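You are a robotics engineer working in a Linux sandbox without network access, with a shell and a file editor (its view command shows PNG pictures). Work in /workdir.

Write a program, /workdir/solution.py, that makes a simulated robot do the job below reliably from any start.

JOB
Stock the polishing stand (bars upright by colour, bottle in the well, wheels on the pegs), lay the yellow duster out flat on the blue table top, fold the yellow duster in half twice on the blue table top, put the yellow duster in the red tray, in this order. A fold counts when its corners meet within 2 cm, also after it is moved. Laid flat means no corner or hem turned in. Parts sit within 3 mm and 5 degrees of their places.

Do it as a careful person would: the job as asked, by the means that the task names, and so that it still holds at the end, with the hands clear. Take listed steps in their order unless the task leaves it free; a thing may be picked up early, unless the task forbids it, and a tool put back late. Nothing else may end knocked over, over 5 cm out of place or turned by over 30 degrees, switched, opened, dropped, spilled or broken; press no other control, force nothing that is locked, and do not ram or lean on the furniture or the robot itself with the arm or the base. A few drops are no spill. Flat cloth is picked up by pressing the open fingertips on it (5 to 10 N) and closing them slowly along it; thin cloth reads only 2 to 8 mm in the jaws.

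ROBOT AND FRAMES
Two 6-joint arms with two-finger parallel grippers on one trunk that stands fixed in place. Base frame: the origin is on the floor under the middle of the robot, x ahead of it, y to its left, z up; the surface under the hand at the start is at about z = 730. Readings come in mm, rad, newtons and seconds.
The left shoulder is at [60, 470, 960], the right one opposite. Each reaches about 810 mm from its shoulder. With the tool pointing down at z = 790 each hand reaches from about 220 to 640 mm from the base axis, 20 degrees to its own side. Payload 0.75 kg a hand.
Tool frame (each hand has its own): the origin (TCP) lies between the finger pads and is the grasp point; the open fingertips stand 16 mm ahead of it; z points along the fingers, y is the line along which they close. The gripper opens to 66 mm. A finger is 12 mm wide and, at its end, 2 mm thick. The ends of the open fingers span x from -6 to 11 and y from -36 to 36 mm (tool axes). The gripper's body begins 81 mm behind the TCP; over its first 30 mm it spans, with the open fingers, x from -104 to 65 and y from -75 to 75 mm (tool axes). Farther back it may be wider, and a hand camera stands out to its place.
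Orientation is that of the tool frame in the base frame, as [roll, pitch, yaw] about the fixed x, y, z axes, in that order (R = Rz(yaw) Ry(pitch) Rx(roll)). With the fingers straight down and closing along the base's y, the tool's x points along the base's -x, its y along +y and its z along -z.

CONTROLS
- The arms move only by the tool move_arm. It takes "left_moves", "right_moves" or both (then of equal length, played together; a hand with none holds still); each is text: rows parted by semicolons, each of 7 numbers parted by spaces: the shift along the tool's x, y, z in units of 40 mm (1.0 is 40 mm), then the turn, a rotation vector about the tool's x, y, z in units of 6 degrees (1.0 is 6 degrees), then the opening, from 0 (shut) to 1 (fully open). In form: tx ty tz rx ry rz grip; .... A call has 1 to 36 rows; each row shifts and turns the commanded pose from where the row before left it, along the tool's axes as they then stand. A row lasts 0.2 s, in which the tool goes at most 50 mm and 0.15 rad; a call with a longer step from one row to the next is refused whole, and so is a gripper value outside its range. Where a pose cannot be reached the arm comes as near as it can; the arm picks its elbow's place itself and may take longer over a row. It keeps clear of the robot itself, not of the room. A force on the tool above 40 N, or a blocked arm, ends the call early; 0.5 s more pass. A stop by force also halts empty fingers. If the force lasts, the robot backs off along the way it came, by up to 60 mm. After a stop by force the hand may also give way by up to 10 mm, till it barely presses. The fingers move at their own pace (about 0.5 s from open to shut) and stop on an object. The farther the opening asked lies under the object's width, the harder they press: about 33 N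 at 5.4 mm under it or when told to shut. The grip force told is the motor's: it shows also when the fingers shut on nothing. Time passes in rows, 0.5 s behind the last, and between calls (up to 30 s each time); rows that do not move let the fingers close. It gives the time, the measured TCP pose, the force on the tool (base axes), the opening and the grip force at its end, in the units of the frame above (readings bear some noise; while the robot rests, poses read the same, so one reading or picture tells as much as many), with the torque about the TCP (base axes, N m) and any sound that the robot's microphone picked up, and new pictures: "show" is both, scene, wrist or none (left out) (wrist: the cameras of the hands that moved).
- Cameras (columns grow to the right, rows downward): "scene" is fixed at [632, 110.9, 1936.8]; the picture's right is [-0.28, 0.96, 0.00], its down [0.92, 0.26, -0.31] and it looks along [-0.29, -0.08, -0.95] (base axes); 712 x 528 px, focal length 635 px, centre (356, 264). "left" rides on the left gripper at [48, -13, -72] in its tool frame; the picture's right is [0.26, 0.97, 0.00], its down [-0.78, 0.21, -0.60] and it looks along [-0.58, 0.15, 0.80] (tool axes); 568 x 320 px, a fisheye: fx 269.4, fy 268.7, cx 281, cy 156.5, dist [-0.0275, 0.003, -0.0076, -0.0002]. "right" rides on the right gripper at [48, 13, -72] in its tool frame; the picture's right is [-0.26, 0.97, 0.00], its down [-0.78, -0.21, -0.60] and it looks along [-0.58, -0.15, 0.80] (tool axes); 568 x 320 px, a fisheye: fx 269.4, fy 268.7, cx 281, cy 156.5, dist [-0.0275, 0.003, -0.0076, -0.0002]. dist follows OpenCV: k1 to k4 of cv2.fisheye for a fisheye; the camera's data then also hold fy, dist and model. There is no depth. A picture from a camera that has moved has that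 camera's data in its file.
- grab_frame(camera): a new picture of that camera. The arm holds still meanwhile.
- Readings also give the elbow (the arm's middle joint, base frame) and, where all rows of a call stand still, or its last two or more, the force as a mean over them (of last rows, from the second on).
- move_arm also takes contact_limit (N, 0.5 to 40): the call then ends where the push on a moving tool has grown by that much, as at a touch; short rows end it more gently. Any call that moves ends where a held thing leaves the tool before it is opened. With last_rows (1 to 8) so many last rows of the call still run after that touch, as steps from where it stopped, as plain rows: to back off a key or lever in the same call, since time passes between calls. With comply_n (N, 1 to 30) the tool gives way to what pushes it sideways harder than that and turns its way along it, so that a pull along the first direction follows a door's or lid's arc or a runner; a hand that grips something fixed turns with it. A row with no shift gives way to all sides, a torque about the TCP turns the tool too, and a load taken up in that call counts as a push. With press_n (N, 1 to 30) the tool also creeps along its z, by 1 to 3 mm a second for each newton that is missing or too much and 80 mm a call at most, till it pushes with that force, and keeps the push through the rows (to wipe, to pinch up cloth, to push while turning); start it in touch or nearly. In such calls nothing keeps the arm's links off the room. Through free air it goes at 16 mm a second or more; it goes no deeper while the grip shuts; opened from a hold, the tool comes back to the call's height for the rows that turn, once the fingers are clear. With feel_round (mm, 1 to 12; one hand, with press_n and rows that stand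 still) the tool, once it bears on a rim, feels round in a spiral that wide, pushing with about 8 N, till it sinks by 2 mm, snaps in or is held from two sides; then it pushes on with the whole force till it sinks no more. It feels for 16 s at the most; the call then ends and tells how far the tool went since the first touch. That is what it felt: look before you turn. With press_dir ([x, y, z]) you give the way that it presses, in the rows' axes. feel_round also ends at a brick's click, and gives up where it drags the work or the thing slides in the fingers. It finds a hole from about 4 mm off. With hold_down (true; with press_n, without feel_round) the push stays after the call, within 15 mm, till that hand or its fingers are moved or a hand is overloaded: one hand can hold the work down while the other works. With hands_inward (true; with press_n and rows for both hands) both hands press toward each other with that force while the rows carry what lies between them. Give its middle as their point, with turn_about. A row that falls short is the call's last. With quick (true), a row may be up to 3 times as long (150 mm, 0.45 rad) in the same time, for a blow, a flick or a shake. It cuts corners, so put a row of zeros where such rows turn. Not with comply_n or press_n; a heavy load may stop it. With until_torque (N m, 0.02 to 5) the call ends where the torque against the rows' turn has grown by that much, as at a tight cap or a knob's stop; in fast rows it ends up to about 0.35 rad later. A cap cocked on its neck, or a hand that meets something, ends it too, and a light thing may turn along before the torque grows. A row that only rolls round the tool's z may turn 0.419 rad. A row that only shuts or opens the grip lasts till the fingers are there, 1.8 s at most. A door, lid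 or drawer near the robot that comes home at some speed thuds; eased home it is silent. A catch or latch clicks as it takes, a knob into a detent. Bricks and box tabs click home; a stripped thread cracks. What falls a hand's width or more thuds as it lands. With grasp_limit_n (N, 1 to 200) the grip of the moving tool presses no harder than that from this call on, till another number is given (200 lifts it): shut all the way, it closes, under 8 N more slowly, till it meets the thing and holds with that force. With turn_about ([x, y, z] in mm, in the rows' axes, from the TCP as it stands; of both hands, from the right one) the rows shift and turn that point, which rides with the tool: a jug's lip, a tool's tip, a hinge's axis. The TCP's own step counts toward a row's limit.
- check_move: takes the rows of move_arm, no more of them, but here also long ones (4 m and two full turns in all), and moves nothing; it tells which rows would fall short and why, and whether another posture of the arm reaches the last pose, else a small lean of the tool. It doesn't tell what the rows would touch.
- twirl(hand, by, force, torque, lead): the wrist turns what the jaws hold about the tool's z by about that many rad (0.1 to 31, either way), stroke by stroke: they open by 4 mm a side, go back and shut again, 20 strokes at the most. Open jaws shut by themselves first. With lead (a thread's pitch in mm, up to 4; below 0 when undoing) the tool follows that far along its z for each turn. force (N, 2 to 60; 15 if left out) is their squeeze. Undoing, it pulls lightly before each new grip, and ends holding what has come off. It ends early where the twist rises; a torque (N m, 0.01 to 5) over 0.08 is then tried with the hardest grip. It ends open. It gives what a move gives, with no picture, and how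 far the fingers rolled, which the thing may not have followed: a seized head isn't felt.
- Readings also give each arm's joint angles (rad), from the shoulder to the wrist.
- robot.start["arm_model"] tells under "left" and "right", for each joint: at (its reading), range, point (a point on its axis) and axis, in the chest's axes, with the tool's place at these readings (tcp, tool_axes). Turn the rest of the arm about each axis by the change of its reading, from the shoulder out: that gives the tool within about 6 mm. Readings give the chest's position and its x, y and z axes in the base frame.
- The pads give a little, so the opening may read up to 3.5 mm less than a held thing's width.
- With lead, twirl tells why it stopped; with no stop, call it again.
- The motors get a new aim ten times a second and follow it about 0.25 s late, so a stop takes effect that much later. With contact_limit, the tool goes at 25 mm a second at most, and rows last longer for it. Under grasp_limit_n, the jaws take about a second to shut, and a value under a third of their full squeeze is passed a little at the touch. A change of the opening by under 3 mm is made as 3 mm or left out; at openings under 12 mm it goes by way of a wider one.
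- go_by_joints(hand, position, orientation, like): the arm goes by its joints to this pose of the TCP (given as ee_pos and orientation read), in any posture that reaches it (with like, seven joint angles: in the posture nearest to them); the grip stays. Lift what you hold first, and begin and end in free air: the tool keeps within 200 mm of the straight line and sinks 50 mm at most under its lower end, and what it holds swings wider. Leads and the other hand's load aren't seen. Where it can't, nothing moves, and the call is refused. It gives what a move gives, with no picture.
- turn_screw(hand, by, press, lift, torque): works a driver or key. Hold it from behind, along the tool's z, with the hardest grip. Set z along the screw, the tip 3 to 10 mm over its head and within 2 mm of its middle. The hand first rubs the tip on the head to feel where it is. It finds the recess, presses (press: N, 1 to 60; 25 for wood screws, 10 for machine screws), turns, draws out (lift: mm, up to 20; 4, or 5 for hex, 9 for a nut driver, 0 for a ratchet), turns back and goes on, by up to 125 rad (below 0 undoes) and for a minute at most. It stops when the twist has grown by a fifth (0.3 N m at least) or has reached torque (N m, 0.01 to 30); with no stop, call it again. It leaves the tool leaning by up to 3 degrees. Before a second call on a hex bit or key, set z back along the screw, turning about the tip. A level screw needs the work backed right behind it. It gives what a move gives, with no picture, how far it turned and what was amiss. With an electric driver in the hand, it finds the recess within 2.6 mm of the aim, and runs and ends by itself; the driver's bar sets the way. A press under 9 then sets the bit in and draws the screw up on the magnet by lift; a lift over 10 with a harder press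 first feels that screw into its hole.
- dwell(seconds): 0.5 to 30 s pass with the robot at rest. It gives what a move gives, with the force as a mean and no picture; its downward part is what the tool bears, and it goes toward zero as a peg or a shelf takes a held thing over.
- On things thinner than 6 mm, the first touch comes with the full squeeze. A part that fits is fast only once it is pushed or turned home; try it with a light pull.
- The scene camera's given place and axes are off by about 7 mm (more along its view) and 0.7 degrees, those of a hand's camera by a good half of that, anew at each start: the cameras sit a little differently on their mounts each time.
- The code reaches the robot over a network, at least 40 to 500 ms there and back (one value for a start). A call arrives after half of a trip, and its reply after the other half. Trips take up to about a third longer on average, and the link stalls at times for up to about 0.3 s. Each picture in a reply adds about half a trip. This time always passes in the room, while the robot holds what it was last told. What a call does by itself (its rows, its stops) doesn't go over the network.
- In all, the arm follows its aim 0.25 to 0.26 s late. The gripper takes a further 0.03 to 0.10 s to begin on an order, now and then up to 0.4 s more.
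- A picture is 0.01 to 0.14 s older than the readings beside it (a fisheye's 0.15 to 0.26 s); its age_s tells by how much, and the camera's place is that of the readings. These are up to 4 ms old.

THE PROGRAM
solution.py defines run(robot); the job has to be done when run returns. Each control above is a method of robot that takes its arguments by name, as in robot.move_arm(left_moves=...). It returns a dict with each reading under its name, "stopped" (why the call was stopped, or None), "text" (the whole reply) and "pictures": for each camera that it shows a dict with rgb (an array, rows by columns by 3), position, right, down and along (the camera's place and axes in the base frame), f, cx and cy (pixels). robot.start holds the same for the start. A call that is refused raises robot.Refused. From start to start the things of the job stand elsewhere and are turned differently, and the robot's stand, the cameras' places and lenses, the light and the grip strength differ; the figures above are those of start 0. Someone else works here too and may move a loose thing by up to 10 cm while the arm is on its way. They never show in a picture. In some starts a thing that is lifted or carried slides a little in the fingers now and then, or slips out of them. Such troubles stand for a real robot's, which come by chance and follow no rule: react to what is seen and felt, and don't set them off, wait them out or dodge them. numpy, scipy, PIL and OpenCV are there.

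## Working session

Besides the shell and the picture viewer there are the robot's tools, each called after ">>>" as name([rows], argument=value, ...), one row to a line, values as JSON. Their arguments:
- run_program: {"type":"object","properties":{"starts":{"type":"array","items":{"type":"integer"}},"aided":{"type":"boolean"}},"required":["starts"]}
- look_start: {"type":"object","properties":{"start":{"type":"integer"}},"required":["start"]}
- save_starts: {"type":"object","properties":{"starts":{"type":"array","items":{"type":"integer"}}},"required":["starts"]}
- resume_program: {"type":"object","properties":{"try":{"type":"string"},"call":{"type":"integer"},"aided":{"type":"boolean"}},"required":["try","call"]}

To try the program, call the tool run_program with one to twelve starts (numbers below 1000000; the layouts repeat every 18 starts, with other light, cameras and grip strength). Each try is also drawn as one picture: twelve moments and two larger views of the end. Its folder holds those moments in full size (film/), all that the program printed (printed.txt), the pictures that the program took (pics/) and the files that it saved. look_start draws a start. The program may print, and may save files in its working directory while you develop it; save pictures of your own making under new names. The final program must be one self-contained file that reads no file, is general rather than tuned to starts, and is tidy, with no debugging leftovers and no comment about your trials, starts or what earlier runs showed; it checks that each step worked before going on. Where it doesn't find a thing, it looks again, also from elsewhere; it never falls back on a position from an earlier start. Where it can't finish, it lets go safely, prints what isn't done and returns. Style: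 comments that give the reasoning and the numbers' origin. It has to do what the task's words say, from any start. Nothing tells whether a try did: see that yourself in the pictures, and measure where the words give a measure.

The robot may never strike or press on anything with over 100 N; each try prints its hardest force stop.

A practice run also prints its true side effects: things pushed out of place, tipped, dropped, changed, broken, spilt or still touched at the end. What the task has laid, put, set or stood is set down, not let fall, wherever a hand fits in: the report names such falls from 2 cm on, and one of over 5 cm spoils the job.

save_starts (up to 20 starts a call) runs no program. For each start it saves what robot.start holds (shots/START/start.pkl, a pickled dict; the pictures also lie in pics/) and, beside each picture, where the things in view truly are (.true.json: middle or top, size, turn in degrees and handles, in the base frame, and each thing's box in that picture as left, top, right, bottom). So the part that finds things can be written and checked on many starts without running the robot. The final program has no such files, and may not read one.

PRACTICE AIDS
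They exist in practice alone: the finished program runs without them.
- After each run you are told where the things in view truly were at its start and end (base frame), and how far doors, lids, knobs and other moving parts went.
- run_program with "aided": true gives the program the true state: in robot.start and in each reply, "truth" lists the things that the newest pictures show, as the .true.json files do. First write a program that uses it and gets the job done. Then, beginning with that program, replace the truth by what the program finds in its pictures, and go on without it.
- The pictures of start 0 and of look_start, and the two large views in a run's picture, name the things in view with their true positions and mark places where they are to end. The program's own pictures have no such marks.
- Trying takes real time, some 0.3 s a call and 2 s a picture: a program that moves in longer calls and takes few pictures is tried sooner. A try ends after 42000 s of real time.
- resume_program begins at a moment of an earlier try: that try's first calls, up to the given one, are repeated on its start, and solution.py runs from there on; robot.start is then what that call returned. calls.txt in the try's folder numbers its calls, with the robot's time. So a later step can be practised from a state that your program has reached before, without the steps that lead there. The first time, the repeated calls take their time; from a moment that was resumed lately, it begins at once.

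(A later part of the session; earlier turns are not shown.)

View /workdir/v/a.png

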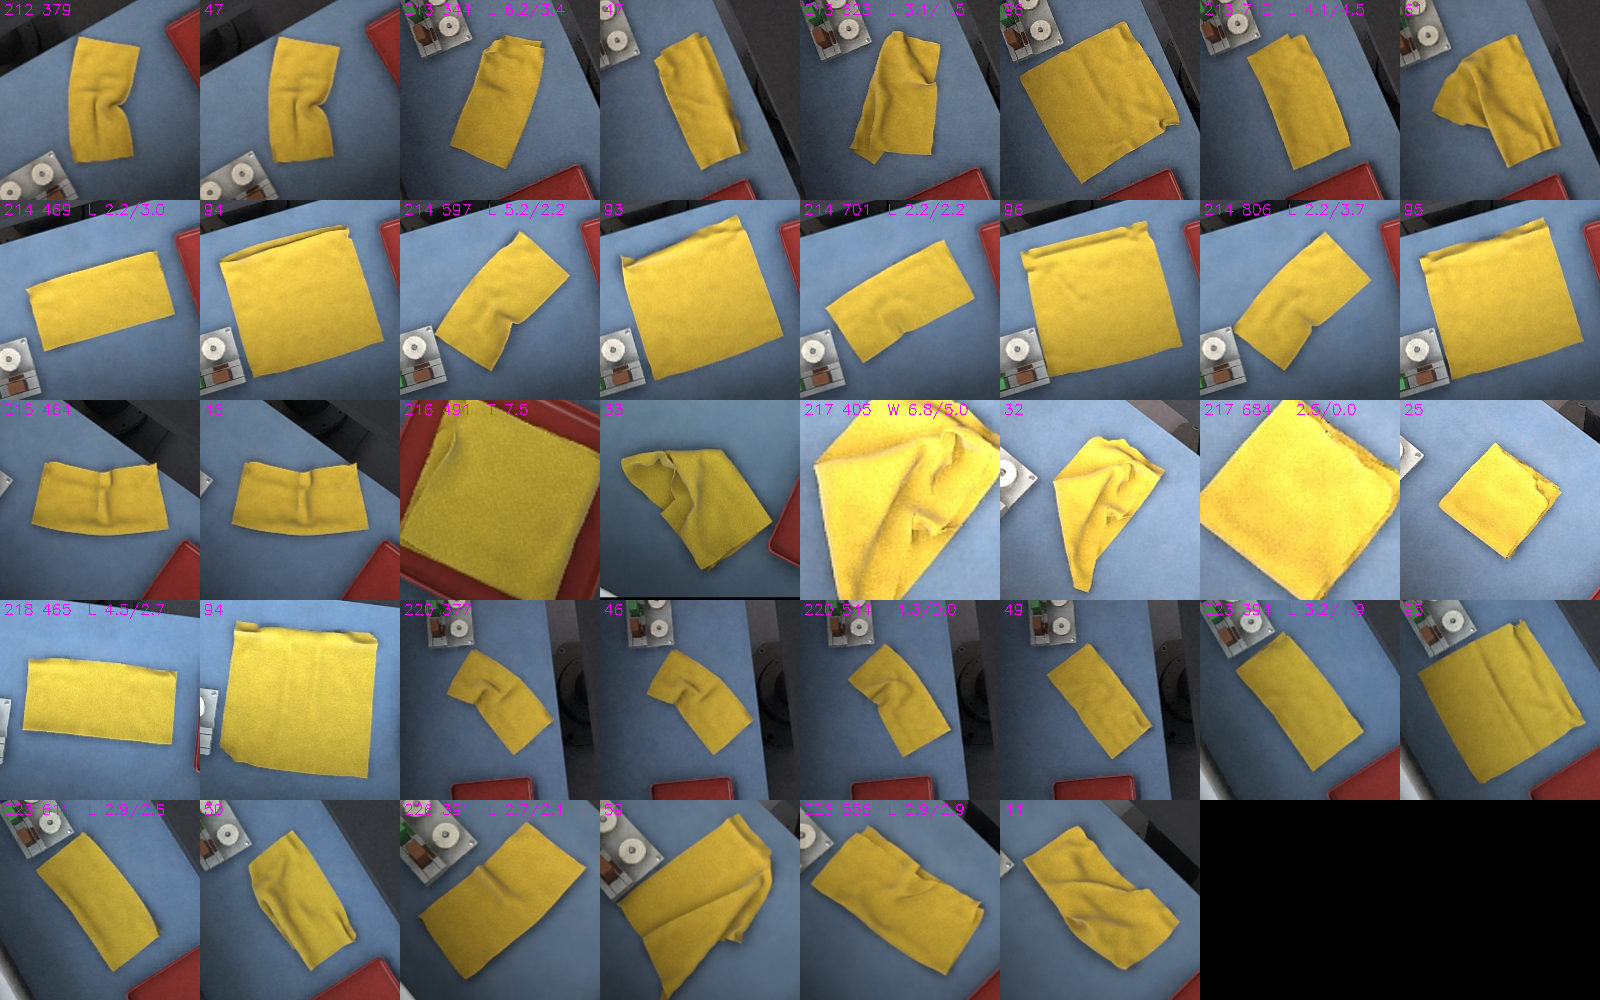

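```bash
cd /workdir && cp -r src /tmp/src_170 && python3 - <<'E'
def sub(f,a,b):
    s=open(f).read(); assert s.count(a)==1,(f,a,s.count(a)); open(f,'w').write(s.replace(a,b))
def between(f,a,b,new):
    s=open(f).read(); i=s.index(a); j=s.index(b,i); open(f,'w').write(s[:i]+new+s[j:])
C='src/55_cloth.py'; F='src/80_fold.py'; D='src/70_duster.py'
sub(C,'@ (1.0, 0.3, -1.0)','@ (0.2, 1.0, -1.0)')
between(C,'    def flare(','    def top_edge(','''    def pointed(self, corner, out):
        """Whether that tip is a whole corner. 8 mm from its point that is 16 mm wide, and one that is turned in 30 or more."""
        offsets = self.tip(corner, out) - self.outline
        note("POINTED", np.ptp(cross(offsets[(norm(offsets) < 60) & (offsets @ out < 8)], out)))
        return np.ptp(cross(offsets[(norm(offsets) < 60) & (offsets @ out < 8)], out)) < 25

''')
sub(C,'''        found = np.vstack([tip, top, points[sharp & self.free & (norm(points - tip) < 40)]])''',
'''        free = self.free & np.roll(self.free, 3) & np.roll(self.free, -3)
        found = np.vstack([tip, top, points[sharp & free & (norm(points - tip) < 36)]])''')
between(D,'    def duster_from(','    def right_reach(','''    def close_look(self, corner, out, height, slant):
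        """The duster's outline in a hand's picture of a corner, seen by `slant` degrees from outside."""
        target, sight = at(corner - 15 * out, height), np.r_[np.sin(slant * DEG) * out, np.cos(slant * DEG)]
        columns, options = self.obstacles(), []
        for arm, distance, roll in itertools.product(self.arms, (150, 190, 230), np.arange(0, 360, 15) * DEG):
            pose = self.gazing(arm, target + distance * sight, target, rot_z(roll)[:, 0])
            points = pose(hand_points(FULL_OPEN))
            if (arm.room(pose) > 0.05 and columns.clearance(points) > 15 and points[:, 2].min() > target[2] + 35
                    and abs(wrap(heading_of(pose) - bearing(arm, pose.p))) < 150 * DEG):
                options.append((distance / 100 + np.arccos(-pose.R[2, 2]) + 0.3 * (arm is self.right), arm, pose))
        if not options:
            raise Lost
        _, arm, pose = min(options, key=lambda option: option[0])
        self.park(self.other(arm))
        self.fly(arm, pose, opening=FULL_OPEN)
        cloth = cloth_in(self.look(arm), height)
        if not cloth:
            raise Lost
        note("PACKET" if slant > 0 else "CORNER VIEW", [cloth.view.number], np.round(corner, 1).tolist(), np.round(out, 3).tolist(), [float(height)])
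        return cloth

    def corners_whole(self, cloth):
        """A corner that has been ironed open stands up a little, and from above looks as if it were turned in.
        Seen aslant from over the duster, it shows its point."""
        corners = cloth.quad()[cloth.shortfalls() >= BLUNT]
        whole = all(self.close_look(corner, out, LAYER, -40).pointed(corner, out) for corner, out in zip(corners, unit(corners - cloth.middle)))
        self.release()
        return whole

''')
between(D,'''                # A corner that has been ironed open stands up a little, and from above looks as if it were turned in.
                flat =''','                letter, move =','''                flat = cloth.flat(BLUNT + 4 * done.endswith(("I", "S")))
                if flat and (done.endswith("S") or not len(cloth.slack_corners())):
                    note("FLAT")
                    flat = self.corners_whole(cloth)
                    if flat:
                        return cloth
                    note("NOT FLAT AFTER ALL")
''')
sub(D,'''    flares = None                       # those of its corners as it last lay flat
''','')
sub(F,'OVERHANG = 26.0 ','OVERHANG = 24.5 ')
between(F,'def tilted(','def gaping(','')
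sub(F,'''    open_side = 1                       # 1 if the folded duster's hems face away from the robot, else -1
''','')
between(F,'    def spine_place(','    def fold_first(','''    def spine_place(self):
        """Where the first fold has to lie, with the hems beyond it."""
        x = max(PLATFORM_X + 140, self.tray.p[0] - TRAY_HALF + 5)
        return np.array([x, self.rim_before((x + 60, 0))[1] + OVERHANG + RAMP_LOSS - HALF])

''')
sub(F,'''        self.choose_side()
        side, ahead, corners = self.open_side, cloth.frame()[1], cloth.quad()''','''        ahead, corners = cloth.frame()[1], cloth.quad()''')
sub(F,'''and the right hand falls 4 mm short.
        right, left = right + (5 + side) * ahead, left + 3 * side * ahead''','''and the right hand falls a little short.
        right, left = right + 6 * ahead, left + 3 * ahead''')
between(F,'        end, here, behind = ','    def strip_ends(','''        end, here = self.spine_place(), (tips(self.left) + tips(self.right)) / 2
        run = min(230.0, self.farthest - 70 - end[0])
        while run > 155 and self.right_reach(end + (run, -apart / 2)) > 740:       # farther out the hand has to lean too much
            run -= 5
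        note("run", run)
        points = [at(here, 70), at(here, HALF + 26), *(at(end + step * X, height + TRAY_RIM / 2) for step, height in double_lay(run))]
        self.carry_both(points[:4], apart, 15, slope=TRAY_RIM / apart)
        self.carry_both(points[4:], apart, 22, slope=TRAY_RIM / apart)
        # The rear fingers stay while the jaws open, and then stroke down what stood in them.
        widths = (13.0, 32.0, 50.0)
        self.play({arm: [arm.pose.moved((-width / 2, 0, 0)) for width in widths] for arm in self.arms}, dict.fromkeys(self.arms, widths))
        self.play({arm: through([arm.pose, *(levelled(arm.pose, at(tips(arm)[:2] - 28 * X, floor + height)) for height in (12, 70))], 10)
                   for arm, floor in zip(self.arms, (TRAY_RIM, 0))})

''')
between(F,'        left, out = left_of(ahead), self.open_side * ahead','    def overhang(','''        left = left_of(ahead)
        on_rim = middle + (self.rim_before(middle) - middle) @ left * left
        crossing = cloth_in(cloth.view, TRAY_RIM + 2).edge(on_rim - 14 * left, ahead, 8) + 14 * left - STRIP_HALF * ahead
        return crossing, cloth.edge(cloth.edge(middle - (HALF - 26) * left, ahead, 15) - STRIP_HALF * ahead, -left, 40)

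''')
sub(F,'''        radius = HALF - depth - 2       # a little slack, lest the lower half be dragged
        goal = at(hinge - radius * left, 20)
''','''        # The arc is 2 mm slack, lest it drag the lower half, and ends 1 mm far, since the end creeps back as it is let go.
        radius, goal = HALF - depth - 2, at(hinge - (HALF - depth + 1) * left, 20)
''')
between(F,'    def unfold(self):','    def is_flat(','''    def unfold(self):
        """Undo the folds in turn, each by the top layer's hem. Returns the letter of the last move, if any.

        Hung from any other place, a duster that has been folded falls into the same folds again.
        """
        done, self.open_edge = "", X
        while len(done) < 8 and not done.endswith(("L", "F", "T")):
            cloth = self.duster()
            size = cloth.frame()[2]
            if size.min() > HALF + 45 or cloth.area < 0.75 * size.prod() or "W" in done and size.max() < SIDE - 45:
                break
            try:
                done += (self.open_packet if size.max() < HALF + 70 else self.open_strip)(cloth, done)
            except Failed:
                done += "!"
            note("UNFOLDING", done)
            self.release()
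        return done[-1:]

    def open_packet(self, cloth, done):
        """Make the next move to undo the second fold, and return its letter."""
        if cloth.middle[1] > self.lane[1]:      # in the tray there is no room to turn it
            self.trail(cloth, sorted(cloth.corners(), key=lambda corner: corner.point @ (-1, 1)), 12)
            return "T"
        if not done:
            goal = np.array([self.bed[0] - HALF / 2 + 45, max(self.lane[0] + 25 + HALF / 2, 0)])
            self.slide(cloth, -np.pi / 2 - angle_of(cloth.frame()[1]), goal)
            self.open_edge = -Y
            return "R"
        hem = top_hem(cloth, -X, 12, False)
        grip = self.hem_grip(cloth, hem, True, 12 + 6 * done.count("!"))
        if not grip:
            raise Lost
        self.lay_back(hem, grip)
        return "W"

    def open_strip(self, cloth, done):
        """The same for the first fold. Turned round for it, the duster is next folded with its corners in other places."""
        _, ahead, size = cloth.frame()
        across = ahead if size[0] < size[1] else left_of(ahead)
        out = across * np.sign(across @ self.open_edge)
        hem = top_hem(cloth, out, 22, True)
        turn = self.facing(cloth, hem) if done else (20 * DEG, np.array([self.bed[0], np.mean(self.lane)]))     # off the rim first
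        for away in (False, True) if "W" in done or not turn else (False,):
            grip = self.hem_grip(cloth, hem, True, 14 + 6 * done.count("!"), away)
            if grip and away:
                self.lay_forward(hem, grip, True)
                return "F"
            if grip:
                self.lay_back(hem, grip)
                return "L"
        if not turn:
            raise Lost
        self.open_edge = rot_z(0.65 * turn[0])[:2, :2] @ out        # its ends lag behind
        self.slide(cloth, *turn)
        return "R"

''')
sub(F,'''K = dict(spy=False)  # dbg


class Folder(Spreader):
''','''def top_hem(cloth, out, trim, whole):
    """The hem of a folded duster's top layer on the side `out`. It may end `trim` short of the outline's corners."""
    right, left = (max(cloth.rectangle(), key=lambda corner: corner @ (out + way * left_of(out))) for way in (1, -1))
    return Hem(right + trim * unit(left - right), left - trim * unit(left - right), -1, whole)


class Folder(Spreader):
    open_edge = X                       # the side on which the hems of the first fold lie
''')
s=open(F).read(); open(F,'w').write('\n'.join(l for l in s.split('\n') if 'K["spy"]' not in l))
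sub(D,'spare * (0.45 if corner_right else 0.0)','spare * (0.45 if corner_right and not hem.whole else 0.0)')
between(F,'        corners = cloth.rectangle()\n        corner = corners[np.argmax(corners @ (self.open_side','    def corners_meet(','''        ahead = cloth.frame()[1]
        out = unit(ahead + end * left_of(ahead))
        corner = max(cloth.rectangle(), key=lambda corner: corner @ out)
        gap = self.close_look(corner, out, height, 20).corner_gap(corner, out)
        note("GAP SEEN", gap)
        return gap

''')
between('src/90_job.py','''            begun = ""
            with suppress''','    def give_up','''            begun = self.unfold()
            note("UNFOLDED", begun)

''')
E
./b.sh main_f; grep -n open_side src/*; cd dev; sed -i 's/glob.glob(.\/workdir\/runs\/%s_\*.%g)/sum((glob.glob("\/workdir\/runs\/%s_*"%x) for x in g.split(",")),[])/' t143.py; python3 t143.py 169,170; cat main_k5.py; cat queue.txt resume.txt | tail -5; grep -n "CHECKPOINT" ../runs/170_start212/out.txt | sed -n 12,16p;  grep -A2 "= fold_first" ../runs/170_start226/out.txt | cut -c1-40
```

```text
def run(robot):
    w = restore(Folder, robot, resumed(robot))
    try:
        job = queued(); cloth = rel(w, 'start')
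        exec(job, globals(), dict(w=w, c=cloth))
    except Exception:
        note(traceback.format_exc()[-260:])
124_start66/ck291.pkl
124_start60/ck310.pkl
124_start64/ck255.pkl
129_start64/ck272.pkl
142_start89/ck359.pkl
177:[301 691s 1093w] CHECKPOINT 
183:[308 712s 1112w] CHECKPOINT 
189:[327 753s 1147w] CHECKPOINT 
199:[351 829s 1269w] CHECKPOINT 
211:[380 903s 1380w] CHECKPOINT 
```

View /workdir/v/a.png

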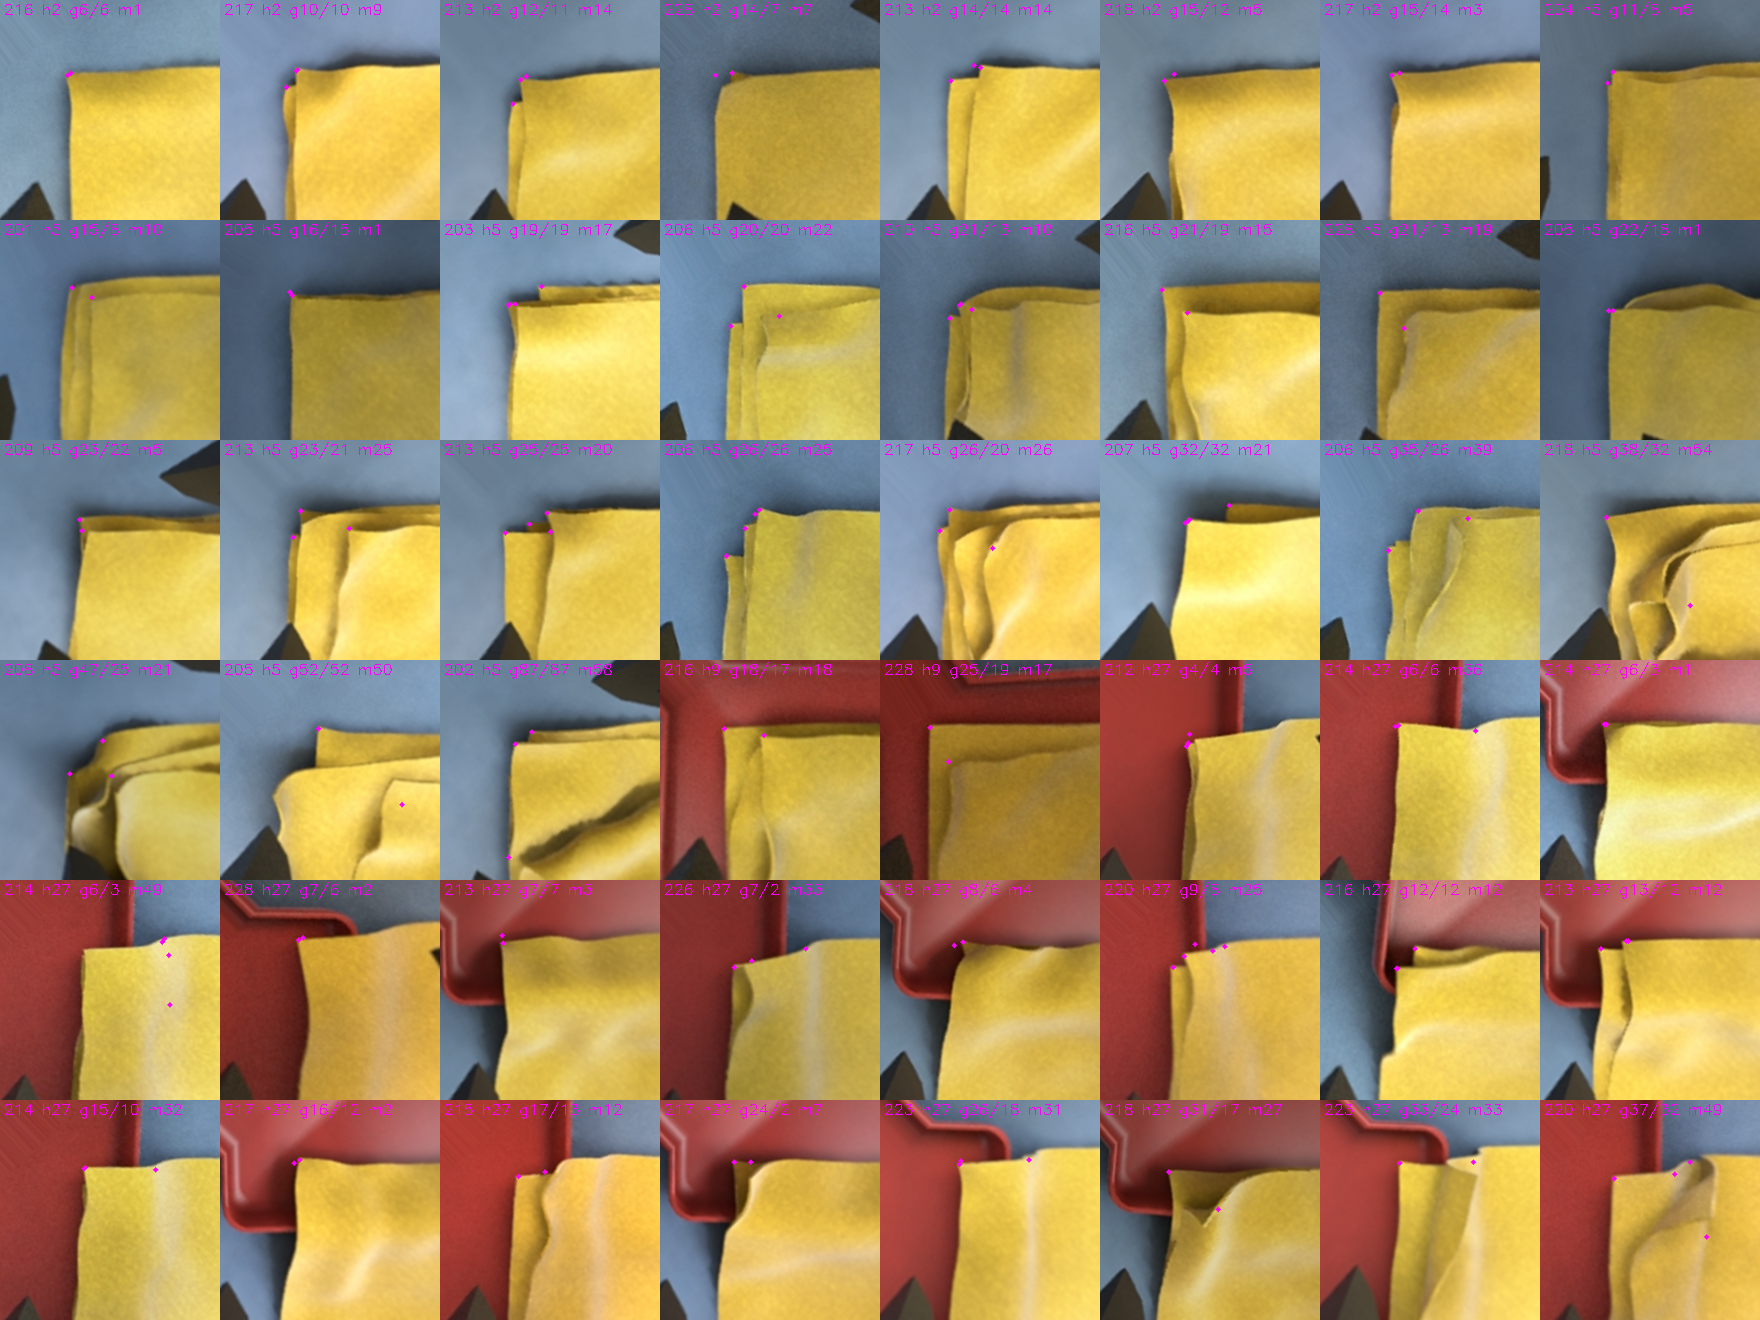

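```bash
cd /workdir && wc -l src/*.py && cat src/55_cloth.py
```

```text
   104 src/00_head.py
   237 src/10_arm.py
   219 src/20_vision.py
   313 src/30_world.py
   218 src/40_parts.py
    78 src/45_room.py
   365 src/50_stock.py
   256 src/55_cloth.py
   268 src/60_hands.py
   400 src/70_duster.py
   292 src/80_fold.py
    47 src/90_job.py
  2797 total
# ---------------------------------------------------------------- seeing the duster

SIDE = 292.0                            # of the square duster, measured in pictures of it lying flat
STEP = 2.0
BLUNT = 10.0                            # a corner that stays so far inside the square is turned in
SHORTEST_HEM = 85.0                     # on less there is no room for both hands


def cross(a, b):
    return a[..., 0] * b[..., 1] - a[..., 1] * b[..., 0]


def meeting(first, second):
    """Where two lines, a point and a direction each, cross."""
    (a, u), (b, v) = first, second
    return a + u * cross(b - a, v) / (cross(u, v) + 1e-9)


class Corner:
    """A point of the outline with the directions of the two borders that leave it."""

    def __init__(self, point, legs, bow, view):
        self.point, self.legs = point, legs
        self.inward = unit(legs[0] + legs[1])
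        self.angle = np.arccos(np.clip(legs[0] @ legs[1], -1, 1))
        # How unlike the duster's own corner it is, whose hems run straight and at a right angle: 1 to 2 for those.
        self.doubt = abs(self.angle - np.pi / 2) / (10 * DEG) + bow / 2
        # Folds make corners too, but mostly blunt ones, and their bulges are unevenly lit.
        grid = np.array([(a, b, 1) for a in range(5, 50, 3) for b in range(5, 50, 3) if a + b < 62], float)
        shade = np.log(view.colours(view.project(grid @ [[*legs[0], 0], [*legs[1], 0], at(point, 2)]), 0.5)[:, :2].mean(1) + 4)
        uneven = np.std(shade - grid @ np.linalg.lstsq(grid, shade, rcond=None)[0])
        self.chance = 1 / (1 + np.exp(max(0.0, self.angle - np.pi / 2) / (10 * DEG)) * (uneven / 0.06) ** 1.6)

    @property
    def clean(self):
        return self.doubt < 3.3

    def inside(self, depth):
        return self.point + depth * self.inward


class Hem:
    """A straight stretch of the outline from a corner on; a whole one ends at the next corner."""

    def __init__(self, start, end, side, whole, chance=1.0, doubt=0.0):
        self.start, self.end, self.whole, self.chance, self.doubt = start, end, whole, chance, doubt
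        self.way, self.length = unit(end - start), norm(end - start)
        self.inward = side * left_of(self.way)


class Cloth:
    """The duster's outline on the table, counterclockwise, with a point every STEP mm."""

    def __init__(self, view, blob, height):
        self.view, self.height = view, height
        contours = cv2.findContours(blob.astype(np.uint8), cv2.RETR_EXTERNAL, cv2.CHAIN_APPROX_NONE)[0]
        pixels = gaussian_filter1d(max(contours, key=len)[:, 0].astype(float), 1.0, axis=0, mode="wrap")
        pixels = self.on_edge(pixels)
        points = view.lift(pixels, height)[:, :2]
        if cross(points, np.roll(points, -1, 0)).sum() < 0:
            points = points[::-1]
        along = np.r_[0, np.cumsum(norm(points - np.roll(points, -1, 0)))]
        self.outline = np.array([np.interp(np.arange(0, along[-1], STEP), along[:-1], axis) for axis in points.T]).T
        self.area = cross(points, np.roll(points, -1, 0)).sum() / 2
        self.middle = view.lift(mask_pixels(blob).mean(0), height)[:2]
        pixels = view.project(np.c_[self.outline, np.full(len(self.outline), TABLE_Z + height)])
        columns, rows = np.rint(pixels).astype(int).T
        self.free = view.shows(pixels) & grown(view.clear, -3)[rows.clip(0, blob.shape[0] - 1),
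                                                               columns.clip(0, blob.shape[1] - 1)]

    def on_edge(self, pixels):
        """Move border pixels to where the colour is half way from yellow to its surroundings."""
        along = unit(np.roll(pixels, -2, 0) - np.roll(pixels, 2, 0))
        normals, offsets = np.c_[-along[:, 1], along[:, 0]], np.arange(-3, 3.1, 0.5)
        yellow = self.view.colours(pixels[:, None] + offsets[:, None] * normals[:, None]) @ (0.2, 1.0, -1.0)
        change = np.diff(yellow, axis=1) ** 2
        shift = change @ (offsets[1:] - 0.25) / (change.sum(1) + 1e-6)
        return pixels + gaussian_filter1d(shift, 1.0, mode="wrap")[:, None] * normals

    def corners(self):
        """The outline's convex bends, sharpest first."""
        points, span = self.outline, int(30 / STEP)
        back, ahead = unit(np.roll(points, span, 0) - points), unit(np.roll(points, -span, 0) - points)
        angles = np.arctan2(cross(ahead, back), np.sum(ahead * back, 1)) % (2 * np.pi)
        found = []
        for k in np.argsort(angles):
            around = np.arange(k - span, k + span + 1) % len(points)
            if angles[k] > 140 * DEG or angles[around].min() < angles[k] or not self.free[around[5:-5]].all():
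                continue
            lines, bow = [], 0.0
            for side in (1, -1):
                leg = (k + side * np.arange(int(8 / STEP), int(60 / STEP))) % len(points)
                leg = points[leg[self.free[leg]]] if self.free[leg].sum() > 8 else points[leg]
                axes = np.linalg.svd(leg - leg.mean(0))[2]
                lines.append((leg.mean(0), axes[0] * np.sign(axes[0] @ (leg.mean(0) - points[k]))))
                bow = max(bow, np.abs((leg - leg.mean(0)) @ axes[1]).max())
            meet = meeting(*lines)
            blunt = norm(meet - points[k])
            found.append(Corner(meet if blunt < 8 else points[k], (lines[0][1], lines[1][1]), max(bow, blunt / 3), self.view))
        return found

    def hems(self):
        """The straight stretches of the outline that begin at a corner."""
        corners, found = [corner for corner in self.corners() if corner.doubt < 4.5], []
        for corner, side in itertools.product(corners, (1, -1)):
            first = np.argmin(norm(self.outline - corner.point))
            indices = (first + side * np.arange(int((SIDE + 24) / STEP))) % len(self.outline)
            run = self.outline[indices] - corner.point
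            for k in range(len(run) - 1, int(SHORTEST_HEM / STEP), -1):
                way, length = unit(run[k]), norm(run[k])
                if (np.abs(cross(run[:k], way)).max() < 4 + length / 30 and way @ corner.legs[side < 0] > np.cos(20 * DEG)
                        and length > SHORTEST_HEM and self.free[indices[:k]].mean() > 0.8):
                    partners = [other for other in corners if norm(other.point - corner.point - run[k]) < 28
                                and norm(other.point - corner.point) > SIDE - 30]
                    if not partners or partners[0].chance < corner.chance:
                        found.append(Hem(corner.point, corner.point + run[k], side, False, corner.chance, corner.doubt))
                    if partners and side > 0:
                        # A fold across the duster has two square corners as well, so a whole hem is less sure.
                        other = partners[0]
                        chance = np.sort([corner.chance, other.chance]) @ (0.3, 0.7) - 0.15
                        found.append(Hem(corner.point, other.point, side, True, chance, max(corner.doubt, other.doubt)))
                    break
        return found

    def rectangle(self):
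        """Corners of the rectangle along whose sides most of the outline runs, counterclockwise."""
        points = self.outline[self.free]
        (x, y), size, angle = cv2.minAreaRect(points.astype(np.float32))

        def misses(v):
            local = np.abs((points - v[:2]) @ rot_z(v[2])[:2, :2])
            return (local - v[3:]).max(1)

        v = least_squares(misses, [x, y, angle * DEG, size[0] / 2, size[1] / 2], loss="cauchy",
                          f_scale=2.0, x_scale=[1, 1, 0.01, 1, 1]).x
        return v[:2] + (v[3:] * [(1, 1), (-1, 1), (-1, -1), (1, -1)]) @ rot_z(v[2])[:2, :2].T

    def frame(self):
        """That rectangle's middle, the direction of its sides that point away from the robot, and its depth and width."""
        corners = self.rectangle()
        sides = np.roll(corners, -1, 0) - corners
        k = np.argmax(unit(sides)[:, 0])
        return corners.mean(0), unit(sides[k]), norm(sides[[k, k - 1]])

    def chord(self, point, way, half_width=12.0):
        """The middle and the length of the cloth's extent along `way` through a point."""
        offsets = self.outline - point
        along = offsets[np.abs(cross(offsets, way)) < half_width] @ way
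        if not along.min(initial=0) < 0 < along.max(initial=0):
            raise Lost
        back, front = np.median(along[along < 0]), np.median(along[along > 0])
        return point + (back + front) / 2 * way, front - back

    def edge(self, point, way, half_width):
        """Where that extent ends."""
        middle, length = self.chord(point, way, half_width)
        return middle + length / 2 * way

    def nearest(self, point):
        return self.outline[np.argmin(norm(self.outline - point))]

    def square(self):
        """Whether the whole square shows, its corners perhaps turned in."""
        return np.abs(sides_of(self.rectangle()) - SIDE).max() < 22

    def quad(self):
        """Where the hems would meet if they ran straight on at each corner of that rectangle."""
        corners, meets = self.rectangle(), []
        for k, corner in enumerate(corners):
            lines = []
            for other in corners[[k - 1, k - 3]]:
                way, offsets = unit(other - corner), self.outline - corner
                along, aside = offsets @ way, cross(way, offsets)
                near = (np.abs(aside) < 25) & (along > 30) & (along < 150)
                fit = least_squares(lambda v: v[0] + v[1] * along[near] / 100 - aside[near], [0, 0], loss="cauchy").x if near.any() else (0, 0)
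                lines.append((corner + fit[0] * left_of(way), way + fit[1] / 100 * left_of(way)))
            meets.append(meeting(*lines))
        return np.array(meets)

    def shortfalls(self):
        """How far the outline stays from each of those points."""
        return np.array([norm(self.outline - corner).min() for corner in self.quad()])

    def sides(self):
        """The hems of that square, less what is turned in at their ends."""
        corners, trims = self.quad(), [1.4 * short * (short > BLUNT) for short in self.shortfalls().clip(0, 35)]
        ways = unit(corners - np.roll(corners, 1, 0))
        return [Hem(corners[k - 1] + trims[k - 1] * ways[k], corners[k] - trims[k] * ways[k], 1, True,
                    1 - 0.6 * (trims[k - 1] > 0) - 0.6 * (trims[k] > 0)) for k in range(4)]

    def flat(self, blunt):
        return (self.area > 0.96 * SIDE ** 2 and np.abs(sides_of(self.rectangle()) - SIDE).max() < 14
                and sides_of(self.quad()).min() > SIDE - 24 and self.shortfalls().max() < blunt)

    def slack_corners(self):
        """The ends of the diagonals that ripples have shortened. The corners' roundness takes 8 mm of a taut one."""
        ends = np.array([self.nearest(corner) for corner in self.quad()])
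        return ends[norm(ends - np.roll(ends, 2, 0)) < SIDE * 2 ** 0.5 - 13]

    def folded(self, length):
        """Whether the outline is a neat rectangle, half the duster's side by `length`. A fold's bend takes up to 5 mm,
        and layers that miss each other by 2 cm add 1 cm or more."""
        size = np.sort(self.frame()[2])
        excess = (size / (SIDE / 2, length) - 1) * SIDE / 2
        return -11 < excess.min() and excess.max() < 10 and self.area > 0.93 * size.prod() and self.shortfalls().max() < 18

    def tip(self, corner, out):
        """The outline's point, near where a corner is expected, that lies farthest `out`."""
        near = self.outline[self.free & (norm(self.outline - corner) < 70)]
        if not len(near):
            raise Lost
        return near[np.argmax(near @ out)]

    def pointed(self, corner, out):
        """Whether that tip is a whole corner. 8 mm from its point that is 16 mm wide, and one that is turned in 30 or more."""
        offsets = self.tip(corner, out) - self.outline
        note("POINTED", np.ptp(cross(offsets[(norm(offsets) < 60) & (offsets @ out < 8)], out)))
        return np.ptp(cross(offsets[(norm(offsets) < 60) & (offsets @ out < 8)], out)) < 25

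    def top_edge(self, tip, inward, along):
        """How far `inward` from a tip the last sharp edge runs along that side. It is the top layer's hem."""
        depths, slopes, steps = np.arange(-20, 55, 0.5), np.arange(-0.6, 0.61, 0.06), np.arange(-11, 12)
        offsets = (depths[:, None, None] + slopes[:, None] * steps)[..., None] * np.r_[inward, 0] + (26 + steps[:, None]) * np.r_[along, 0]
        light = np.log(self.view.colours(self.view.project(at(tip, self.height) + offsets))[..., :2].mean(3) + 4)
        change = np.gradient(light.mean(2), axis=0)
        sharp = np.abs(change - median_filter(change, (13, 1)))      # a bulge's shading changes slowly
        best = sharp.max(1)
        # The weave makes up to 0.01, a hem 0.013 to 0.1.
        k = max((k for k in range(3, len(depths) - 3) if best[k] == best[k - 3:k + 4].max() > 0.012), default=best.argmax())
        return depths[k] - 12 * slopes[sharp[k].argmax()]

    def corner_gap(self, corner, out):
        """How far apart the tips of the layers lie at a corner, as far as they show."""
        points, tip = self.outline, self.tip(corner, out)
        bends = cross(unit(points - np.roll(points, 2, 0)), unit(np.roll(points, -2, 0) - points))
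        sharp = (bends > 0.6) & (bends >= np.roll(bends, 1)) & (bends >= np.roll(bends, -1))
        legs = [rot_z(turn * DEG)[:2, :2] @ out for turn in (135, -135)]
        top = tip + sum(self.top_edge(tip, inward, along) * inward for inward, along in itertools.permutations(legs))
        free = self.free & np.roll(self.free, 3) & np.roll(self.free, -3)
        found = np.vstack([tip, top, points[sharp & free & (norm(points - tip) < 36)]])
        self.found = found  # dbg
        return norm(found[:, None] - found).max()


def sides_of(corners):
    return norm(corners - np.roll(corners, -1, 0))


def cloth_in(view, height=2.0):
    """The duster as a picture shows it, taken to lie so high over the table; None if it doesn't show."""
    # The arms are known only roughly by their poses. Better, all that is neither duster nor table hides something.
    known, view.clear = view.clear, np.ones_like(view.clear)
    yellow, (u, v) = view.painted("yellow"), (view.chroma - view.reference).transpose(2, 0, 1)
    view.clear = known | grown(grown(yellow | (v - u > -0.2) & (view.light > 22), 2), -2)
    found = blobs(grown(grown(yellow, 2), -2), 300)
    return Cloth(view, found[0], height) if found else None
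```

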